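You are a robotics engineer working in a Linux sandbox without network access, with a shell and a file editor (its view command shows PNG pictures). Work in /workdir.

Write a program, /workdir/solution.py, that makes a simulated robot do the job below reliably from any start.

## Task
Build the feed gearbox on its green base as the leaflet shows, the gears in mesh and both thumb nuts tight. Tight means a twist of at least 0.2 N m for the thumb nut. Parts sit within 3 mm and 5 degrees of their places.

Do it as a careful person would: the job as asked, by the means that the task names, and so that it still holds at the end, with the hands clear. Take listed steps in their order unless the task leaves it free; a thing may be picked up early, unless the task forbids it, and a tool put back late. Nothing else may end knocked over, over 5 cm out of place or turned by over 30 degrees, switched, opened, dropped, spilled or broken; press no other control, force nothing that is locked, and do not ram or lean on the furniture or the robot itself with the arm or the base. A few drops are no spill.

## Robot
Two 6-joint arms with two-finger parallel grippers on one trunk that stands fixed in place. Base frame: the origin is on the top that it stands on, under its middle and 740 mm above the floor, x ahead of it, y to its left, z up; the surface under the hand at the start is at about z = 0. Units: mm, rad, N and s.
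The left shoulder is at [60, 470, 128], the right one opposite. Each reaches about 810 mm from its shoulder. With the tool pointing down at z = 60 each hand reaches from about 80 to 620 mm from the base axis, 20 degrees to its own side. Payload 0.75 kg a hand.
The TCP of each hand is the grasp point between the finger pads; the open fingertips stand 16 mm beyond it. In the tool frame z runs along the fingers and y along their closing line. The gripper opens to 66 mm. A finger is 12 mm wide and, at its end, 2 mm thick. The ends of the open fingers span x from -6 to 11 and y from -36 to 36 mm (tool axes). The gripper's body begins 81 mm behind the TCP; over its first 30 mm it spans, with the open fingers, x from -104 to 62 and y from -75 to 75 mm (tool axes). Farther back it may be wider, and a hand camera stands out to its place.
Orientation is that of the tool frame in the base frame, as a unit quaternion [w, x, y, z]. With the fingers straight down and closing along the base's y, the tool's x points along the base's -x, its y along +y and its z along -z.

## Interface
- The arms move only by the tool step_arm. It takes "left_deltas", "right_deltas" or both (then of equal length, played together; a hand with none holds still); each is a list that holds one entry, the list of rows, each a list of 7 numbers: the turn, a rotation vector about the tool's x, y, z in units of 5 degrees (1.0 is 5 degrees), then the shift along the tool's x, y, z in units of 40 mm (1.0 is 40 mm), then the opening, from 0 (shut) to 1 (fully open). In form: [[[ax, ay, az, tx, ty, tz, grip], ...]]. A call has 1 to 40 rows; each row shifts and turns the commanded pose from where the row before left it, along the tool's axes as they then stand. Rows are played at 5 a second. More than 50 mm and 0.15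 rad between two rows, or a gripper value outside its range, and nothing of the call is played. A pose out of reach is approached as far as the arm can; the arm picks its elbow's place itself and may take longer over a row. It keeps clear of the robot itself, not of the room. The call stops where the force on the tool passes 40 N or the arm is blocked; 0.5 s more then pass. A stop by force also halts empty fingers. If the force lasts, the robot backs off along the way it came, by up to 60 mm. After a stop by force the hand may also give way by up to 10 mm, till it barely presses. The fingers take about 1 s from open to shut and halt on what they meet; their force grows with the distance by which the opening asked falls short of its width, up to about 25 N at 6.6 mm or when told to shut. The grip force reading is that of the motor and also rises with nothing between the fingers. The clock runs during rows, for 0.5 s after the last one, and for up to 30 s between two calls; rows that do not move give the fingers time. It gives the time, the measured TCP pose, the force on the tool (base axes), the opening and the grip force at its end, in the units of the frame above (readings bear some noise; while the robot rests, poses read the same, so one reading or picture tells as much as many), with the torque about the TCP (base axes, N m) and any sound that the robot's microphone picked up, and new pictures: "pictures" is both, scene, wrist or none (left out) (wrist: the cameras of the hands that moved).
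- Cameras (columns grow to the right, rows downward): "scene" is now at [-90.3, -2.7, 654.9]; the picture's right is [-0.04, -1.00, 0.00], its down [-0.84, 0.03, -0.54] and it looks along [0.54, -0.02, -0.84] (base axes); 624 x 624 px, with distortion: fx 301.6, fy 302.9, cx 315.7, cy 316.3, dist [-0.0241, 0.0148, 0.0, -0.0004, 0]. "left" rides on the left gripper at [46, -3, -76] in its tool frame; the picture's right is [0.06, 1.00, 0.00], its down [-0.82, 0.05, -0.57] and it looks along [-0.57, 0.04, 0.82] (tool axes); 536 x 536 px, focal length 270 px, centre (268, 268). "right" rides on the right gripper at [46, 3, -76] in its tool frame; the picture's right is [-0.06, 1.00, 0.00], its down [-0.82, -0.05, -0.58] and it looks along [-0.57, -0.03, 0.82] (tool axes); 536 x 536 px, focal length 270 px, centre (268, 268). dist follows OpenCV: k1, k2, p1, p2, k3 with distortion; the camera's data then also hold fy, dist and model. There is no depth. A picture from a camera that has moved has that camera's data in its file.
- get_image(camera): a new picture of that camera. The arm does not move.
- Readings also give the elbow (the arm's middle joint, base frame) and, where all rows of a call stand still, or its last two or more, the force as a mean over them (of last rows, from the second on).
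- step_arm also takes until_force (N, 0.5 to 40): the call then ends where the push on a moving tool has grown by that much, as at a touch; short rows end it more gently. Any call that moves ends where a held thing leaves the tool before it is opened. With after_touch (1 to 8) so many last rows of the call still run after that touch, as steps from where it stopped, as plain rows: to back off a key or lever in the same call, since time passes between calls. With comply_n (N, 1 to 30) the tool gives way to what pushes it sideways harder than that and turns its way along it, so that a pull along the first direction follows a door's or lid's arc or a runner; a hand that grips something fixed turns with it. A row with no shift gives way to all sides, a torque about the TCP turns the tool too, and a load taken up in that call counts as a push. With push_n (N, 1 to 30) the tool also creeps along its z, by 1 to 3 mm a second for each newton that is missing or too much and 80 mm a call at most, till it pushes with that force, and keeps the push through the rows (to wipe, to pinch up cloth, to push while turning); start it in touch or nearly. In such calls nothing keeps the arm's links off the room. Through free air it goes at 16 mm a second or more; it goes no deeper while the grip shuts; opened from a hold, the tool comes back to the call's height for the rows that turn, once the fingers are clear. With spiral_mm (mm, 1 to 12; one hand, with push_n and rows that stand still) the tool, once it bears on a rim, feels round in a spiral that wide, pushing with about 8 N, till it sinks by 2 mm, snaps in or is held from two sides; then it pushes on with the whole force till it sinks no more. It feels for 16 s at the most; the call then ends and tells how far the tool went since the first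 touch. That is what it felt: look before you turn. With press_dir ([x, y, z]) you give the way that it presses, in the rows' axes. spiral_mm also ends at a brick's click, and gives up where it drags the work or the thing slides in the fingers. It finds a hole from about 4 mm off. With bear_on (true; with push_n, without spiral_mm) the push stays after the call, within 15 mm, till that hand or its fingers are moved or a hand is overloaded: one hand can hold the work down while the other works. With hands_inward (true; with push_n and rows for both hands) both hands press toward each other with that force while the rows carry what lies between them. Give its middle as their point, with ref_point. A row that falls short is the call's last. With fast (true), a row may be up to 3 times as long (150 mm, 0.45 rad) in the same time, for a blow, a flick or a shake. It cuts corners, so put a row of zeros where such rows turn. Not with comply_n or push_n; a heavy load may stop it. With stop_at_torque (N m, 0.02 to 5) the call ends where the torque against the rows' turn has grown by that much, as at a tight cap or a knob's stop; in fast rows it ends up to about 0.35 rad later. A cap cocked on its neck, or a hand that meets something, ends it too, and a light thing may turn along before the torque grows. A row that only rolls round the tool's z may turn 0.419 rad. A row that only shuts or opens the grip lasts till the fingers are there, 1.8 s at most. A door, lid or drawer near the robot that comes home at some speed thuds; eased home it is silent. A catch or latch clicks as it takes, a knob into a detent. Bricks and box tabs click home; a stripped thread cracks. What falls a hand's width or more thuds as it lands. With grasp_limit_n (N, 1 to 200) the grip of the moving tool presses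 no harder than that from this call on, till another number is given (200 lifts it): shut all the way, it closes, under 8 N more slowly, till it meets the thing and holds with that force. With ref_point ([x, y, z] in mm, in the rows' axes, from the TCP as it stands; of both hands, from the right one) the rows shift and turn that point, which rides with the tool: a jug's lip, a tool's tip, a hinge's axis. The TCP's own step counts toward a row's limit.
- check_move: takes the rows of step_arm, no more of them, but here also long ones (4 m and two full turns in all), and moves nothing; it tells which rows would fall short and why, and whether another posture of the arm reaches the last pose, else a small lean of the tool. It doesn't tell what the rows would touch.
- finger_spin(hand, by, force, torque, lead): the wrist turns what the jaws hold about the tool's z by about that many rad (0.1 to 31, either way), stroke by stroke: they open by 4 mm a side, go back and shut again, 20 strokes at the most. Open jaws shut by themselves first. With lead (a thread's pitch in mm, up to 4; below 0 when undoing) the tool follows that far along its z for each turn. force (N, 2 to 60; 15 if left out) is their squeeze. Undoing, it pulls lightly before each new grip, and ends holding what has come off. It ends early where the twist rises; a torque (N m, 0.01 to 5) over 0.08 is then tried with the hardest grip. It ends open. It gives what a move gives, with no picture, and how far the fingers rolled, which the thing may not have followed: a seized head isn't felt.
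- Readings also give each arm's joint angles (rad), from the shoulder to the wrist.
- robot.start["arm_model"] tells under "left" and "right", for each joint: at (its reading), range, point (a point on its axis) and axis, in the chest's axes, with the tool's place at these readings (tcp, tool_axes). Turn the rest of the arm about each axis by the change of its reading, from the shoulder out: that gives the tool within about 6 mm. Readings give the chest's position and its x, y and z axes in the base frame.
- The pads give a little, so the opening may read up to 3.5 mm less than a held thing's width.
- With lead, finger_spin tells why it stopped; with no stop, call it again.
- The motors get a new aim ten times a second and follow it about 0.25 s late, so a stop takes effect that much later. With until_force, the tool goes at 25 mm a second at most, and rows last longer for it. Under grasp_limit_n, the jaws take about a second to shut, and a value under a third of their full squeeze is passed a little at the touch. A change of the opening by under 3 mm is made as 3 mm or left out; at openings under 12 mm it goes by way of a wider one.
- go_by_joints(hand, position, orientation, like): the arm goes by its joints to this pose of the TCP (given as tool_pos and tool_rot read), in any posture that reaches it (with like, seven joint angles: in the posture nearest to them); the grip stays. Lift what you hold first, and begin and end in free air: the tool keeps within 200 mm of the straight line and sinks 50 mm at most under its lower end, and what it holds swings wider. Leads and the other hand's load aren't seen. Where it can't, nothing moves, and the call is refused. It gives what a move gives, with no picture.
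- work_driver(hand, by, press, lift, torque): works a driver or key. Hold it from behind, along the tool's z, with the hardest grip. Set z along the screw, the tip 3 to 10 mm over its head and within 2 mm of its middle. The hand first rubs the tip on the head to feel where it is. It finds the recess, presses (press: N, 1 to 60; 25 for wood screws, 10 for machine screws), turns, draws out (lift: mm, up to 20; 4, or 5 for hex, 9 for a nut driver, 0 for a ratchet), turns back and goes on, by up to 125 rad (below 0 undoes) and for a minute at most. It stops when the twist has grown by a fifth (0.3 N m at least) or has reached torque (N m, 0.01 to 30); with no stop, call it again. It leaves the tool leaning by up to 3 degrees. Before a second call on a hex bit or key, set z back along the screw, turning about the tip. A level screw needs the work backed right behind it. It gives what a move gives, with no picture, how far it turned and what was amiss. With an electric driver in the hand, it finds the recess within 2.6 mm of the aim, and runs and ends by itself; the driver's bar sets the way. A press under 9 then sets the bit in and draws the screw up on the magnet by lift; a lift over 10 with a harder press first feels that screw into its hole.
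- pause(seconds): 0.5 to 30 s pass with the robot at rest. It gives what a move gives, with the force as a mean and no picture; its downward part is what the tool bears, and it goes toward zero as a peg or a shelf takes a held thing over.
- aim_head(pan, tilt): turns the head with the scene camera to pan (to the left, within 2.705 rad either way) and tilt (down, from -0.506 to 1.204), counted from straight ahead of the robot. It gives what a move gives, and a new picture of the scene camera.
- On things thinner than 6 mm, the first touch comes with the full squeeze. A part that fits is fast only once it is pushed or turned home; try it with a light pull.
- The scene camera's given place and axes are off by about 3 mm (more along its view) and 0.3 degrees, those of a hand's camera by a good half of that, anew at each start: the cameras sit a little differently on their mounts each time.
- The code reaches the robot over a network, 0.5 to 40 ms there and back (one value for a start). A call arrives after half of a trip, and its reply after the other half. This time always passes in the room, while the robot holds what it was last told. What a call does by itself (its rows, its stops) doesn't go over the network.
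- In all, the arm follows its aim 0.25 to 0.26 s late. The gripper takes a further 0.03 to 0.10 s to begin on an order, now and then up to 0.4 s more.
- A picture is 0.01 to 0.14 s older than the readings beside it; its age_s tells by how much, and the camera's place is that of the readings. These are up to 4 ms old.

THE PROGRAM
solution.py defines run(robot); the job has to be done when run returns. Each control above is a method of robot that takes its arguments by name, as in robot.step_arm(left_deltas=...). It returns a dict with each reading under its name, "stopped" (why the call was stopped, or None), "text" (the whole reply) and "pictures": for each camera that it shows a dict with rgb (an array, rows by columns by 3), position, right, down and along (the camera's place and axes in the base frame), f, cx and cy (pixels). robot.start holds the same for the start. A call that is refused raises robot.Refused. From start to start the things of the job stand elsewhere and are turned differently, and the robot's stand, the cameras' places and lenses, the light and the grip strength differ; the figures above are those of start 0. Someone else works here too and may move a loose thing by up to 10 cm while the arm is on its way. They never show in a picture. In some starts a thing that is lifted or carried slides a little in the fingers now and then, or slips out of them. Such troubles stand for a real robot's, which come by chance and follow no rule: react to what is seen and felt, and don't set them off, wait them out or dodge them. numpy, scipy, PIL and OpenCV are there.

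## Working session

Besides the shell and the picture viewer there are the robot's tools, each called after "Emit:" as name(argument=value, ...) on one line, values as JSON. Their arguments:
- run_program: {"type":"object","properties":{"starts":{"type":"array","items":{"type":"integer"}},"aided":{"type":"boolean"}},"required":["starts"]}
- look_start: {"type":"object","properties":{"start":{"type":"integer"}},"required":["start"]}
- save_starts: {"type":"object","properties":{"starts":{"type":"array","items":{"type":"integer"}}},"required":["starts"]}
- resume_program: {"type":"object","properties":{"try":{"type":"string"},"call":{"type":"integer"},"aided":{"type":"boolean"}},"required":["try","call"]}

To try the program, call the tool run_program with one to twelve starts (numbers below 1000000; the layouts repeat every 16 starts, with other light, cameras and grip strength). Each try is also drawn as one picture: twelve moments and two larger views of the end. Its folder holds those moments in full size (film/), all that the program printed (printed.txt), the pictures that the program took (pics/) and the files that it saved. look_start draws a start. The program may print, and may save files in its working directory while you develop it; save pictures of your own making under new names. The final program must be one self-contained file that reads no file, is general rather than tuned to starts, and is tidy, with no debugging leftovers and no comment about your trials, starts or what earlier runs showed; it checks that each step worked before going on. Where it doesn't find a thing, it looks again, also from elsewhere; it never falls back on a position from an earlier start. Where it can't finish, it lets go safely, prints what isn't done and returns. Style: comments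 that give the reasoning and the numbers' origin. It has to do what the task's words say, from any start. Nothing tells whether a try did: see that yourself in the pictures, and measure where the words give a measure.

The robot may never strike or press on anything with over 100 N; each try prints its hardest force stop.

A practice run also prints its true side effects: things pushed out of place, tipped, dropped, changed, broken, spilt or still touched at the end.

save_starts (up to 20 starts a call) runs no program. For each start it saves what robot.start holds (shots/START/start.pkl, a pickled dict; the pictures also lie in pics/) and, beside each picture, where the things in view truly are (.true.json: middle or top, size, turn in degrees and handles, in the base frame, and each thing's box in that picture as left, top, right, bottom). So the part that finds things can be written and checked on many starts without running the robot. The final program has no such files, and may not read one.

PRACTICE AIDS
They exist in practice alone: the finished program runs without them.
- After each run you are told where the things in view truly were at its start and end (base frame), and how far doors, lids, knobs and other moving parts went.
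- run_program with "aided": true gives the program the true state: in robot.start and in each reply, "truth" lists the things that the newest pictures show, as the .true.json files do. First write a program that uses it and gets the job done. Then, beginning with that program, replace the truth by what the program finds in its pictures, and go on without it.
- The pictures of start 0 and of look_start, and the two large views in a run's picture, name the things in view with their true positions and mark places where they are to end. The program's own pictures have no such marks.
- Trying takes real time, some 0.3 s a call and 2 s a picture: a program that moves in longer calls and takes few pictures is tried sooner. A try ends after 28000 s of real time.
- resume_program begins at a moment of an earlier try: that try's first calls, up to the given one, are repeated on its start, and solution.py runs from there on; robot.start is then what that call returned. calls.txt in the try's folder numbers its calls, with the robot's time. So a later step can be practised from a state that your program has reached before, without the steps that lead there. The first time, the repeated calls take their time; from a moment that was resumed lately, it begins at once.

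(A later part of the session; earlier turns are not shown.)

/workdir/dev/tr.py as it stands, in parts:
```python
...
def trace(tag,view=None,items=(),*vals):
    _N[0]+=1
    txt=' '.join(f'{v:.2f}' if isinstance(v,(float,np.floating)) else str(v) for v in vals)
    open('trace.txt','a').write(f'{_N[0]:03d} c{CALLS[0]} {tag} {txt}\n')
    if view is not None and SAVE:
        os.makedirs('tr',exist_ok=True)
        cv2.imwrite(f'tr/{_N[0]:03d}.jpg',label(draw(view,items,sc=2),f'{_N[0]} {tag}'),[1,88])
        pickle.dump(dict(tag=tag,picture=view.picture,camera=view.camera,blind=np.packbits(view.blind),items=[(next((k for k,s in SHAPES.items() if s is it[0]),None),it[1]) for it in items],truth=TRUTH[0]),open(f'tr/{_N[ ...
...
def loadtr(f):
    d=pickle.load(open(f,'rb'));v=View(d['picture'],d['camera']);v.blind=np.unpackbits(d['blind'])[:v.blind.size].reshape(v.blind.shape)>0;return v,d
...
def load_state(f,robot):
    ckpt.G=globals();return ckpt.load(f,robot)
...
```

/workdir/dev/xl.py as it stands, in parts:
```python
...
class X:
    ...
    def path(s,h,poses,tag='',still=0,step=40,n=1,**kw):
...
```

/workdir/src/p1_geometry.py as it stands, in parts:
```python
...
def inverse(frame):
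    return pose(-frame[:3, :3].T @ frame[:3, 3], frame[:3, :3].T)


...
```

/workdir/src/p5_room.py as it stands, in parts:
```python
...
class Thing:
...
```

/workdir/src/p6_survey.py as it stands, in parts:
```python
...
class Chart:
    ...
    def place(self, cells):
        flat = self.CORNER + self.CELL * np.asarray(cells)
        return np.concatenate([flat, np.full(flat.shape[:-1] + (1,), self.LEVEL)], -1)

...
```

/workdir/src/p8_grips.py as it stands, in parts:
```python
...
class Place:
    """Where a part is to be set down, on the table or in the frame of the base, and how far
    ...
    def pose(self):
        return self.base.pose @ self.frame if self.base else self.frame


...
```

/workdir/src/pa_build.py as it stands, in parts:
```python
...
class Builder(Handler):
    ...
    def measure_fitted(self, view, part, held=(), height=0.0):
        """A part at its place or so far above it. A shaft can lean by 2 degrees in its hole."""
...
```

```bash
cd /workdir; cp -r src /tmp/src_020; cat /tmp/ms.py; cat /tmp/h4.py; ls runs | tail -30; python3 /tmp/ms.py 020 MISSED | cut -c1-130 | head -50
```

```text
import re,sys,glob
for d in sorted(glob.glob(f'/workdir/runs/{sys.argv[1]}*')):
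  L=[re.sub(' +',' ',l.strip()) for l in open(d+'/trace.txt')]
  for i,l in enumerate(L):
    if sys.argv[2] in l:
        h=[x for x in L[:i] if ' hold ' in x][-1]
        print(d[-7:],l[:3],h[h.find('hold')+5:h.find('hold')+11],h[h.find('T['):],'|',L[i-2][9:],'|',L[i-1][9:])
for f in('lib','aid','tr'): exec(open(f'/workdir/dev/{f}.py').read())
import re,collections
from multiprocessing import Pool
def job(d):
    out=[];rows=[]
    L=open(d+'/trace.txt').read().split('\n')
    b=load_state(sorted(glob.glob(d+'/ck/*step1.pkl'))[0],None)[0];first=None
    for i,l in enumerate(L):
        if ' closed ' in l: first=None
        m=re.search(r'^(\d+) c\d+ hold ([a-z ]+) ([\d.-]+) ([\d.-]+) (SLID)? ?\[(.*?)\].*tilt (\d+)',l)
        if not m or 'press' in L[i-1]: continue
        v,dd=loadtr(f'{d}/tr/{m[1]}.pkl');k,F=dd['items'][0];shape=SHAPES[k]
        tools=[v.camera@inverse(a.true_mount()) for a in b.arms]
        if first is None:
            ai=min((0,1),key=lambda j:abs(carry(inverse(tools[j])@F,[0,0,GRIPS[k][1]])[1]))
            ch=np.array(m[6].split(),float);first=changed(inverse(tools[ai])@F,-ch/[1,1,1,57,57,57],carry(inverse(tools[ai])@F@inverse(inverse(tools[ai])@F),pinch_point(k))+ch[:3]);hold=first
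        tool=tools[ai];A=tool[:3,:3];pin=carry(tool,pinch_point(k));E=tool@first
        s0=v.fit(shape,tool@hold,spread([1,.4,.8],[.6,.8,2],A),(),E,pin,(5,3,2,1.5,1.5))
        s1=max((v.fit(shape,shifted(E,-dz*UP),spread([.6,.6,5],[.8,.8,2]),(),None,pin,(5,3,2,1.5,1.5)) for dz in (2,5,8,12,16)),key=lambda s:s.score)
        c=change_between(E,s1.pose,pin)*[1,1,1,57,57,57]
        gain=s1.score-s0.score
        take=gain>.025 and c[2]<-1.5
        found=s1 if take else s0
        hold=inverse(tool)@found.pose
        if take: first=hold
        TRUTH[0]=dd['truth']
        if gain>.015 or s0.score<.5: out.append(f"{d[-11:]} {m[1]} {k} {s0.score:.2f} {s1.score:.2f} old {m[4]} {'TAKE' if take else ''} {c[:3]} {truly(k,found.pose)}")
    return out
with Pool(2) as p:
    for o in p.map(job,sorted(glob.glob('/workdir/runs/018*')+glob.glob('/workdir/runs/020*'))): print('\n'.join(o)) if o else 0
010_start20
010_start21
010_start27
011_start27
012_start27
013_start3
013_start7
014_start3
014_start4
014_start7
015_start7
016_start7
017_start7
018_start0
018_start1
018_start2
018_start3
018_start4
018_start6
018_start7
018_start8
019_start4
020_start10
020_start11
020_start12
020_start13
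020_start14
020_start15
020_start5
020_start9
start11 099 collar T[1, 6, -1] tilt 1 | above [ 0.29 -0.29 55.52] 0.12 [-2.1 -2.3 -0.1] | sink 45 r1.6 [-1.3 2.09 52.49] 0.94 [2.7
start11 107 collar T[2, 6, 0] tilt 1 | above [ 0.24 0.8 54.53] 0.12 [ 1.1 4.1 -2.1] | sink 45 r2.0 [-2.27 0.01 52.85] 0.94 [0.8 1.
start11 166 bush 0 T[2, 4, 0] tilt 1 | above [ 0.29 -0.11 26.89] 0.13 [ 2. -5.2 0.7] | sink 18 r1.6 [ 2.4 1.48 24.7 ] 0.92 [-2.6 7
start12 066 double T[6, 0, 0] tilt 1 | bove [-0.09 -0.64 58.43] 0.23 [-2.2 -8.7 -2.9] | ink 45 r1.6 [-0.32 1.81 52.21] 1.02 [2.8 9
start12 074 double T[7, 0, 0] tilt 1 | bove [ 0.54 -0.2 55.18] 0.06 [ 2.5 8.4 -2.8] | ink 45 r2.0 [ 0.14 -0.16 50.7 ] 0.27 [ 2.2 7
start13 100 collar T[3, 4, -2] tilt 1 | above [ 0.21 -0.33 55.18] 0.08 [ 4.7 13.7 0.6] | sink 45 r1.6 [-1.94 1.52 52.07] 0.61 [ 3.
start13 173 bush 0 T[3, 3, -1] tilt 0 | above [ 0.52 -1.18 27.71] 0.16 [ 2.6 -4.8 -0.8] | sink 18 r1.6 [ 5.18 0.68 24.85] 1.38 [-2
start14 024 shaft  T[-5, 2, 0] tilt 0 | bove [ 0.01 -0.64 20.04] 0.28 [-2.1 4.2 0.2] | ink 9 r1.6 [ 2.07 0.81 15.31] 0.36 [-4.1 10
start14 174 bush 0 T[-7, 2, -2] tilt 2 | above [ 0.65 -0.02 28.15] 0.14 [ 0.7 -3.5 -1.4] | sink 18 r1.6 [ 4.08 1.29 26.88] 1.18 [-
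start15 066 double T[-3, -3, 0] tilt 1 | bove [ 1.88 -0.84 53.98] 0.28 [ 1.1 1.7 -5.9] | ink 45 r1.6 [-1.44 -1.55 52.38] 0.62 [ 1.
```

```bash
cd /workdir; sed 's/  */ /g' runs/020_start10/trace.txt | cut -c1-170 | sed -n '14,60p'
```

```text
014 c21 examine shaft shaft 0.64 100 [373.76 176.71 4.52] 0.98 T[3, -2, 0] tilt 0
015 c22 examine shaft shaft 0.66 106 [372.89 177.57 4.66] 0.61 T[3, -2, 0] tilt 0
016 c27 closed 10.80
017 c28 hold shaft 0.71 0.71 [ 0.13 -1.41 0.22 -0.82 -0.2 0.96] 10.80 T[3, -3, 0] tilt 1
018 c29 hold shaft 0.79 0.79 [ 0.37 -1.47 -0.14 -0.87 -0.19 0.89] 10.80 T[7, -5, 1] tilt 1
019 c29 register 0.93 160 [-0.88 1.08 -0.03 -0.06 0.08 0. ]
020 c30 hold shaft 0.80 0.80 [ 0.39 -1.49 -0.17 -0.78 -0.17 0.9 ] 10.80 T[6, -5, 1] tilt 1
021 c30 register 0.93 152 [-0.06 0.19 0.01 -0.04 -0.09 -0.07]
022 c35 above [-0.23 0.43 19.03] 0.10 [-2.7 7.1 -1.6]
023 c36 sink 9 r1.6 [ 0.31 -0.18 9.25] 0.38 [-2.2 7.7 -1.1]
024 c37 sink -4 r0.0 [ 0.56 0.18 -0.5 ] 0.21 [1. 0.3 8.8]
025 c39 register 0.84 203 [-0.25 0.48 -0.26 -0.14 -0.15 -0.15]
026 c39 released 0.77 108 [0.02 0.08 0.92] 0.66 T[6, -5, 0] tilt 0
027 c41 survey [('shaft', [345, 287]), ('shaft', [357, 232]), ('nut', [413, -242]), ('nut', [455, -381]), ('nut', [264, -543])]
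028 c42 examine shaft shaft 0.66 100 [362.22 231.79 4.39] 0.96 T[1, -3, 0] tilt 0
029 c43 examine shaft shaft 0.73 106 [361.47 232.34 4.36] 0.79 T[2, -3, 0] tilt 0
030 c46 closed 10.80
031 c47 hold shaft 0.72 0.71 [-0.55 -1.44 -0.22 -0.83 0.21 0.67] 10.80 T[2, -3, 0] tilt 1
032 c48 hold shaft 0.81 0.81 [-0.41 -1.54 -0.37 -0.84 0.2 0.64] 10.80 T[5, -5, 2] tilt 1
033 c48 register 0.89 201 [-0.08 -0.5 0.33 0.26 -0.38 0.25]
034 c49 hold shaft 0.83 0.84 [-0.38 -1.54 -0.42 -0.85 0.21 0.61] 10.80 T[5, -5, 1] tilt 0
035 c49 register 0.88 190 [-0.22 0.31 -0.2 -0.07 0.08 -0.04]
036 c55 above [-1.16 1.02 18.17] 0.38 [ 4. -7.3 -0.9]
037 c56 sink 9 r1.6 [0.81 0.45 9.71] 0.51 [-2.8 7.8 -0.2]
038 c57 sink -4 r0.0 [ 1.32 0.91 -0.29] 0.80 [-1.2 0.3 7.7]
039 c59 register 0.88 179 [-0.1 -0.53 0.11 -0.14 -0.11 -0.11]
040 c59 released 0.75 92 [0.01 0.14 0.96] 0.11 T[6, -5, 0] tilt 0
041 c61 survey [('shaft', [345, 287]), ('nut', [413, -242]), ('nut', [455, -381]), ('nut', [264, -543])]
042 c62 examine shaft shaft 0.64 100 [349.89 286.34 4.5 ] 0.76 T[1, -2, 0] tilt 0
043 c63 examine shaft shaft 0.72 106 [349.19 286.57 4.88] 0.51 T[1, -2, 0] tilt 0
044 c66 closed 10.80
045 c67 hold shaft 0.70 0.70 [-0.37 -1.46 0.28 -0.96 -0.14 0.17] 10.80 T[1, -3, 1] tilt 1
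046 c68 hold shaft 0.76 0.77 [-0.27 -1.52 0.17 -0.92 -0.09 0.05] 10.80 T[6, -5, 2] tilt 0
047 c68 register 0.92 110 [ 0.11 -0.17 -0.43 0.15 0.58 -0.05]
048 c69 hold shaft 0.81 0.81 [-0.19 -1.52 0.04 -0.88 -0.09 0.01] 10.80 T[6, -5, 1] tilt 0
049 c69 register 0.91 107 [ 0.01 0.19 0.32 0.03 0.09 -0.04]
050 c73 above [ 0.11 -0.06 17.86] 0.07 [-0.9 2.4 -0.8]
051 c74 sink 9 r1.6 [ 0.21 -0.23 10.39] 0.07 [-0.1 0.2 -0.5]
052 c75 sink -4 r0.0 [ 0.08 0. -0.76] 0.27 [-0.8 3.5 3.7]
053 c77 register 0.80 149 [-0.17 0.16 0.08 -0.08 -0.04 0.02]
054 c77 released 0.78 108 [0.04 0.12 0.81] 0.71 T[7, -5, 0] tilt 0
055 c79 survey [('double gear', [77, -163]), ('output gear', [171, -338])]
056 c80 examine double gear double gear 0.82 280 output gear 0.76 196 [ 77.93 -165.15 0.96] 0.18 T[4, -4, -1] tilt 0
057 c81 examine double gear double gear 0.82 280 [ 77.96 -165.13 0.83] 0.25 T[4, -4, -1] tilt 0
058 c84 closed 30.80
059 c85 hold double gear 0.79 0.79 [-0.03 0.12 -0.36 -0.08 -0.41 0.04] 30.80 T[4, -4, -2] tilt 0
060 c86 hold double gear 0.76 0.77 [-0.14 0.09 -0. -0.02 -0.44 0.04] 30.80 T[4, -4, 0] tilt 1
```

```bash
cd /workdir; diff -r src /tmp/src_020 && echo same; python3 - <<'E'
import glob,re
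for d in sorted(glob.glob('runs/018*')+glob.glob('runs/020*')):
    L=[re.sub(' +',' ',l.strip()) for l in open(d+'/trace.txt')]
    for i,l in enumerate(L):
        if 'sink 3 r1.0' in l and 'stroke' in L[min(i+1,len(L)-1)]:
            seen=[]
            for x in L[i+1:]:
                if 'survey' in x: break
                if 'nut seen' in x: seen.append(x)
            hs=[float(re.search(r'\[(.*?)\]',x)[1].split()[2]) for x in seen]
            print(d[5:],l[l.find('['):l.find(']')+1],' '.join(f'{h:.1f}' for h in hs),seen[-1][-24:] if seen else '')
E
```

```text
same
020_start10 [-0.58 0.14 8.72] 8.0 7.3 6.7 5.9 5.3 4.5 3.6 2.7 2.2 1.4 True T[3, -3, -1] tilt 0
020_start10 [ 0.11 -1.2 8.65] 8.7 7.4 6.6 5.6 6.2 5.9 6.8 6.3 5.1 4.0 True T[3, -4, -2] tilt 0
020_start11 [0.08 0.3 8.49] 8.1 7.5 6.7 6.0 5.2 4.5 3.7 3.0 2.2 1.2 ] True T[1, 5, 0] tilt 0
020_start11 [-0.59 0.56 7.93] 8.9 8.8 8.3 7.6 6.4 6.0 5.1 3.8 3.2 1.3  True T[1, 4, -1] tilt 0
020_start12 [0.4 0.33 8.77] 7.6 6.8 6.2 5.3 4.5 3.9 3.1 2.2 1.4 0.9 True T[7, -1, -1] tilt 0
020_start12 [-0.47 0.68 9.49] 8.4 8.4 7.5 7.0 6.1 6.4 6.0 5.4 4.6 2.7 True T[5, -1, -2] tilt 0
020_start13 [0.72 0.45 8.89] 8.3 7.7 6.9 6.4 5.5 4.7 4.0 3.3 2.6 2.3  True T[3, 4, -2] tilt 0
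020_start13 [-0.61 0.55 9.5 ] 7.6 6.7 7.2 6.6 6.2 5.2 4.8 3.8 3.2 2.7  True T[4, 2, -1] tilt 0
020_start14 [-0.02 0.38 10.71] 8.9 8.9 8.1 7.1 6.5 5.7 4.7 4.2 3.5 2.9 True T[-5, 2, -2] tilt 0
020_start14 [0.22 0.75 8.91] 8.5 7.8 7.7 7.2 6.2 5.6 4.9 3.4 2.6 2.0 True T[-7, 2, -1] tilt 0
020_start15 [ 0.69 2.27 10.35] 7.7 6.9 6.0 5.0 4.8 3.9 3.1 2.4 1.6 0.8 rue T[-4, -3, -1] tilt 0
020_start15 [-0.17 0.35 8.37] 7.5 7.1 7.7 7.5 6.4 6.0 4.0 2.7 2.9 2.6 rue T[-3, -3, -1] tilt 0
020_start5 [ 2.4 -1.17 9.88] 8.0 True T[-1, 2, -2] tilt 0
020_start5 [-0.32 -0.04 9.68] 8.9 8.7 7.6 6.8 6.4 5.3 4.7 3.8 3.4 2.9 True T[-3, 1, -2] tilt 0
```

```bash
cd /workdir; grep -a "examine" runs/018*/trace.txt runs/020*/trace.txt | sed 's/  */ /g' | awk '{ if (match($0,/\] [0-9.]+ T/)) { l=substr($0,RSTART+2,RLENGTH-4)+0; t=$NF+0; if (l>5 || t>4) print } }' | cut -c6-170
```

```text
018_start6/trace.txt:070 c80 examine double gear double gear 0.82 280 output gear 0.77 196 [ 170.56 -268.65 5.64] 13.09 T[-2, -2, 1] tilt 13
018_start6/trace.txt:071 c82 examine double gear double gear 0.82 275 [ 170.78 -268.72 5.64] 13.01 T[-2, -2, 1] tilt 13
020_start10/trace.txt:108 c144 examine output gear double gear 0.50 280 output gear 0.79 196 [ 171.55 -336.82 7.13] 15.61 T[4, -4, 0] tilt 16
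020_start10/trace.txt:109 c145 examine output gear output gear 0.82 196 [ 171.67 -336.66 7.12] 15.47 T[4, -4, 0] tilt 16
020_start12/trace.txt:056 c78 examine double gear double gear 0.81 280 output gear 0.67 196 [ 262.99 -386.56 7.66] 13.89 T[3, -1, -1] tilt 14
020_start12/trace.txt:057 c80 examine double gear double gear 0.81 280 [ 262.71 -386.71 7.7 ] 13.35 T[3, -1, -1] tilt 14
020_start13/trace.txt:203 c258 examine nut nut 0.72 103 shaft 0.09 130 [ 260.53 -236.01 7.86] 15.55 T[6, 1, 3] tilt 0
020_start13/trace.txt:206 c263 examine nut nut 0.72 102 [ 259.63 -235.26 9.02] 17.62 T[7, 1, 2] tilt 0
020_start13/trace.txt:209 c268 examine nut nut 0.72 103 [ 260.04 -236.05 6.67] 18.19 T[7, 2, 4] tilt 0
020_start13/trace.txt:212 c273 examine nut nut 0.71 102 [ 260.43 -235.02 8.9 ] 18.89 T[6, 1, 2] tilt 0
020_start13/trace.txt:215 c278 examine nut nut 0.72 102 [ 260.45 -235.35 8.09] 17.47 T[6, 1, 3] tilt 0
020_start13/trace.txt:218 c283 examine nut nut 0.73 102 [ 260.09 -235.15 10.04] 19.88 T[7, 1, 1] tilt 0
020_start13/trace.txt:221 c288 examine nut nut 0.71 102 [ 260.96 -235.77 8.33] 18.41 T[6, 1, 3] tilt 0
020_start13/trace.txt:224 c293 examine nut nut 0.72 102 [ 261.6 -235.01 6.87] 18.66 T[6, 0, 4] tilt 0
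020_start13/trace.txt:227 c298 examine nut nut 0.71 103 [ 260.34 -236.16 7.48] 17.82 T[7, 2, 3] tilt 0
020_start13/trace.txt:230 c303 examine nut nut 0.76 100 [ 261.19 -235.31 5.57] 15.70 T[6, 0, 5] tilt 0
020_start13/trace.txt:234 c309 examine nut nut 0.72 103 [ 260.73 -235.83 8.79] 17.14 T[6, 1, 2] tilt 0
020_start13/trace.txt:237 c314 examine nut nut 0.73 102 [ 261.14 -234.58 6.51] 19.36 T[6, 0, 4] tilt 0
020_start13/trace.txt:240 c319 examine nut nut 0.73 102 [ 260.61 -234.96 7.16] 18.73 T[6, 1, 4] tilt 0
020_start13/trace.txt:243 c324 examine nut nut 0.71 102 [ 261. -235.32 7.95] 18.07 T[6, 1, 3] tilt 0
020_start13/trace.txt:246 c329 examine nut nut 0.70 103 [ 260.31 -235.88 10.1 ] 19.17 T[7, 2, 1] tilt 0
020_start13/trace.txt:249 c334 examine nut nut 0.72 103 [ 262.04 -234.96 8.49] 20.94 T[5, 1, 3] tilt 0
020_start13/trace.txt:252 c339 examine nut nut 0.73 100 [ 261.32 -235.38 5.16] 16.21 T[6, 1, 6] tilt 0
020_start13/trace.txt:255 c344 examine nut nut 0.72 102 [ 261.27 -235.04 6.15] 16.24 T[6, 0, 5] tilt 0
020_start13/trace.txt:258 c349 examine nut nut 0.73 100 [ 261.05 -235.02 5.67] 16.93 T[6, 0, 5] tilt 0
020_start13/trace.txt:261 c354 examine nut nut 0.72 103 [ 260.14 -235.07 9.97] 20.22 T[6, 1, 1] tilt 0
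020_start13/trace.txt:265 c360 examine nut nut 0.75 101 [ 261.19 -235.06 5.48] 16.50 T[6, 0, 5] tilt 0
020_start13/trace.txt:268 c365 examine nut nut 0.71 102 [ 260.35 -235.01 8.86] 20.66 T[7, 1, 2] tilt 0
020_start13/trace.txt:271 c370 examine nut nut 0.75 99 [ 261.66 -234.78 5.16] 16.88 T[6, 0, 6] tilt 0
020_start13/trace.txt:274 c375 examine nut nut 0.71 103 [ 260.79 -235.96 7.96] 15.88 T[6, 1, 3] tilt 0
020_start13/trace.txt:277 c380 examine nut nut 0.71 104 [ 260.4 -235.51 5.94] 15.41 T[6, 1, 5] tilt 0
020_start13/trace.txt:280 c385 examine nut nut 0.72 103 [ 260.63 -234.66 8.08] 19.07 T[6, 0, 3] tilt 0
020_start13/trace.txt:283 c390 examine nut nut 0.76 100 [ 261.96 -235.44 6.07] 16.45 T[5, 1, 5] tilt 0
020_start13/trace.txt:286 c395 examine nut nut 0.70 102 [ 260.09 -236.07 10.74] 18.44 T[7, 2, 0] tilt 0
020_start14/trace.txt:253 c346 examine nut nut 0.76 102 [ 200.94 -473.88 3.71] 11.76 T[-7, 1, -3] tilt 0
020_start14/trace.txt:259 c361 examine nut nut 0.75 97 [ 201.55 -472.73 4.12] 16.50 T[-7, 1, -3] tilt 0
020_start9/trace.txt:056 c69 examine double gear double gear 0.79 280 output gear 0.66 196 [ 190.91 -128.05 9.04] 19.91 T[1, -2, 1] tilt 20
020_start9/trace.txt:057 c71 examine double gear double gear 0.78 273 [ 191.01 -128.68 9.09] 19.62 T[0, -1, 1] tilt 20
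```

```bash
cd /workdir; cat > /tmp/rel.py <<'E'
for f in('lib','aid','tr'): exec(open(f'/workdir/dev/{f}.py').read())
import re,collections
from multiprocessing import Pool
def job(d):
    out=[]
    L=open(d+'/trace.txt').read().split('\n')
    cks={int(re.search(r'step(\d+)',f)[1]):f for f in glob.glob(d+'/ck/*step*.pkl')}
    for k in range(11):
        if k+1 not in cks: continue
        call=int(os.path.basename(cks[k+1])[:3]) if os.path.basename(cks[k+1])[3]=='_' else None
        b=load_state(cks[k+1],None)[0]
        ls=[l for l in L if f' c{call} register' in l]
        if not ls or len(b.fitted)!=k+1: continue
        v,dd=loadtr(f'{d}/tr/{ls[-1].split()[0]}.pkl')
        part=b.fitted[-1]
        r=[]
        for h in (0,6,12,24):
            s=b.measure_fitted(v,part,height=h); r+=[s.score,(inverse(part.place.pose)@s.pose)[2,3]]
        kind,x,z,entry=STEPS[k+1];pl=Place(kind,pose([x,0,z]),b.base,entry-z);t=Thing(kind,pl.pose);t.place=pl
        ab=max(((s.score,s.count) for s in (b.measure_fitted(v,t,height=h) for h in (0,6,12,24))))
        out.append((k,r,ab,b.measure_fitted(v,part).count))
    return out
with Pool(2) as p: R=sum(p.map(job,sorted(glob.glob('/workdir/runs/018*')+glob.glob('/workdir/runs/020*'))),[])
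for k in range(11):
    A=np.array([r for kk,r,_,_ in R if kk==k]);B=np.array([ab for kk,_,ab,_ in R if kk==k]);C=[c for kk,_,_,c in R if kk==k]
    print(STEPS[k][0],len(A),'s0 min/med',A[:,0].min().round(2),np.median(A[:,0]).round(2),'n',min(C),'h0',A[:,1].min().round(1),A[:,1].max().round(1),'| gain max',[(A[:,j]-A[:,0]).max().round(2) for j in(2,4,6)],'med',[np.median(A[:,j]-A[:,0]).round(2) for j in(2,4,6)],'h',[np.median(A[:,j+1]).round(1) for j in(2,4,6)],'| absent next',B[:,0].max().round(2),np.median(B[:,0]).round(2))
E
python3 /tmp/rel.py 2>&1 | sed 's/np.float64//g' | tail -20
```

```text
shaft 16 s0 min/med 0.7 0.77 n 104 h0 0.5 1.8 | gain max [(0.01), (-0.24), (-0.43)] med [(-0.0), (-0.57), (-0.47)] h [(3.4), (11.8), (23.3)] | absent next 0.23 0.2
shaft 16 s0 min/med 0.59 0.79 n 92 h0 0.6 1.9 | gain max [(0.01), (-0.38), (-0.31)] med [(-0.01), (-0.58), (-0.49)] h [(3.7), (11.9), (23.1)] | absent next 0.36 0.05
shaft 16 s0 min/med 0.67 0.76 n 106 h0 0.3 1.5 | gain max [(0.02), (-0.3), (-0.36)] med [(0.0), (-0.54), (-0.4)] h [(3.6), (12.0), (23.5)] | absent next 0.07 0.02
double gear 16 s0 min/med 0.77 0.84 n 187 h0 -0.3 1.4 | gain max [(-0.01), (-0.6), (-0.7)] med [(-0.03), (-0.69), (-0.79)] h [(1.5), (11.5), (23.9)] | absent next 0.11 0.04
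pinion 15 s0 min/med 0.64 0.72 n 72 h0 -0.2 1.1 | gain max [(-0.0), (-0.33), (-0.53)] med [(-0.06), (-0.44), (-0.63)] h [(4.3), (11.5), (23.5)] | absent next 0.21 0.0
collar 14 s0 min/med 0.91 0.93 n 45 h0 0.2 0.9 | gain max [(0.03), (-0.15), (-0.55)] med [(0.01), (-0.21), (-0.65)] h [(4.7), (12.3), (24.1)] | absent next 0.09 0.07
output gear 14 s0 min/med 0.58 0.68 n 144 h0 -0.4 1.1 | gain max [(-0.02), (-0.47), (-0.51)] med [(-0.04), (-0.57), (-0.64)] h [(1.4), (11.9), (24.4)] | absent next 0.18 0.12
plate 14 s0 min/med 0.7 0.85 n 191 h0 -1.1 0.8 | gain max [(-0.03), (-0.35), (-0.55)] med [(-0.19), (-0.46), (-0.74)] h [(3.3), (8.8), (22.2)] | absent next 0.42 0.37
bush 13 s0 min/med 0.83 0.9 n 59 h0 -0.6 1.6 | gain max [(0.03), (0.02), (-0.37)] med [(0.0), (-0.47), (-0.87)] h [(4.1), (12.2), (24.1)] | absent next 0.55 0.47
bush 13 s0 min/med 0.89 0.93 n 49 h0 -0.5 1.8 | gain max [(0.02), (-0.23), (-0.71)] med [(-0.0), (-0.46), (-0.82)] h [(2.7), (12.4), (24.1)] | absent next 0.51 0.29
bush 13 s0 min/med 0.84 0.95 n 49 h0 -0.0 1.6 | gain max [(0.05), (0.04), (-0.42)] med [(0.0), (-0.48), (-0.82)] h [(2.9), (12.3), (24.0)] | absent next 0.02 0.0
```

```bash
cd /workdir; grep -ah "slipped\|left the\|leaves\|stopped" runs/0{18,20}*/calls.txt | cut -c1-220 | grep -av torque | head -5; grep -a -B3 -A6 "slipped" runs/0{18,20}*/trace.txt | sed 's/  */ /g' | cut -c1-170 | head -24; head -c 600 runs/020_start10/calls.txt; grep -ah "TROUBLE" runs/0{18,20}*/trace.txt | cut -d' ' -f3- | cut -c1-150 | sort | uniq -c
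```

```text
runs/018_start0/trace.txt-082 c94 examine pinion pinion 0.83 147 bush 0.45 117 [ 439.96 -159.24 -0.59] 0.26 T[-4, 1, 1] tilt 0
runs/018_start0/trace.txt-083 c95 examine pinion pinion 0.83 149 [ 439.97 -159.08 -0.29] 0.15 T[-4, 1, 0] tilt 0
runs/018_start0/trace.txt-084 c98 closed 18.70
runs/018_start0/trace.txt:085 c99 TROUBLE the pinion slipped out of the fingers
runs/018_start0/trace.txt-086 c103 survey [('pinion', [431, -157])]
runs/018_start0/trace.txt-087 c104 examine pinion pinion 0.82 147 bush 0.50 117 [ 439.96 -159.16 -0.9 ] 0.30 T[-5, 1, 1] tilt 0
runs/018_start0/trace.txt-088 c105 examine pinion pinion 0.81 148 [ 439.72 -159.03 -0.51] 0.06 T[-5, 1, 1] tilt 0
runs/018_start0/trace.txt-089 c108 closed 19.20
runs/018_start0/trace.txt-090 c109 hold pinion 0.71 0.78 [-0.21 -0.08 0.23 -0.03 -0.44 0.75] 19.20 T[-4, 1, 1] tilt 0
runs/018_start0/trace.txt-091 c110 hold pinion 0.73 0.75 [-0.22 -0.54 -0.25 0. -0.09 2.12] 19.20 T[-3, 1, 0] tilt 0
1 3.4 s step_arm
2 5.7 s step_arm
3 7.5 s step_arm
4 9.0 s step_arm
5 10.1 s aim_head
6 17.4 s step_arm
7 23.3 s step_arm
8 28.3 s step_arm
9 30.8 s step_arm
10 37.7 s step_arm
11 40.5 s step_arm
12 48.3 s step_arm
13 52.0 s step_arm
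14 55.3 s step_arm
15 63.0 s step_arm
16 65.8 s step_arm
17 73.7 s step_arm
18 79.8 s step_arm
19 85.2 s step_arm
20 86.2 s aim_head
21 92.0 s step_arm
22 94.3 s step_arm
23 95.8 s step_arm
24 96.9 s step_arm
25 97.8 s step_arm
26 98.8 s step_arm
27 99.9 s step_arm
28 102.1 s step_arm
29 104.6 s step_arm
30 106.0 s step_arm
31 107.2 s step_arm
32 108.2 s step_arm
      3 TROUBLE the bush can't be made out in the fingers
      3 TROUBLE the collar did not go home
      1 TROUBLE the fingers closed to 0.0 mm, which is not the nut's width
     12 TROUBLE the hand can't set the nut down in this grip
      3 TROUBLE the hand can't set the pinion down in this grip
      2 TROUBLE the nut could not be picked up
      1 TROUBLE the pinion did not enter
      1 TROUBLE the pinion slipped out of the fingers
      1 TROUBLE the right arm was stopped in row 12 (right hand): the arm was blocked (arm near the robot's body); the commanded pose is now the measured one
```

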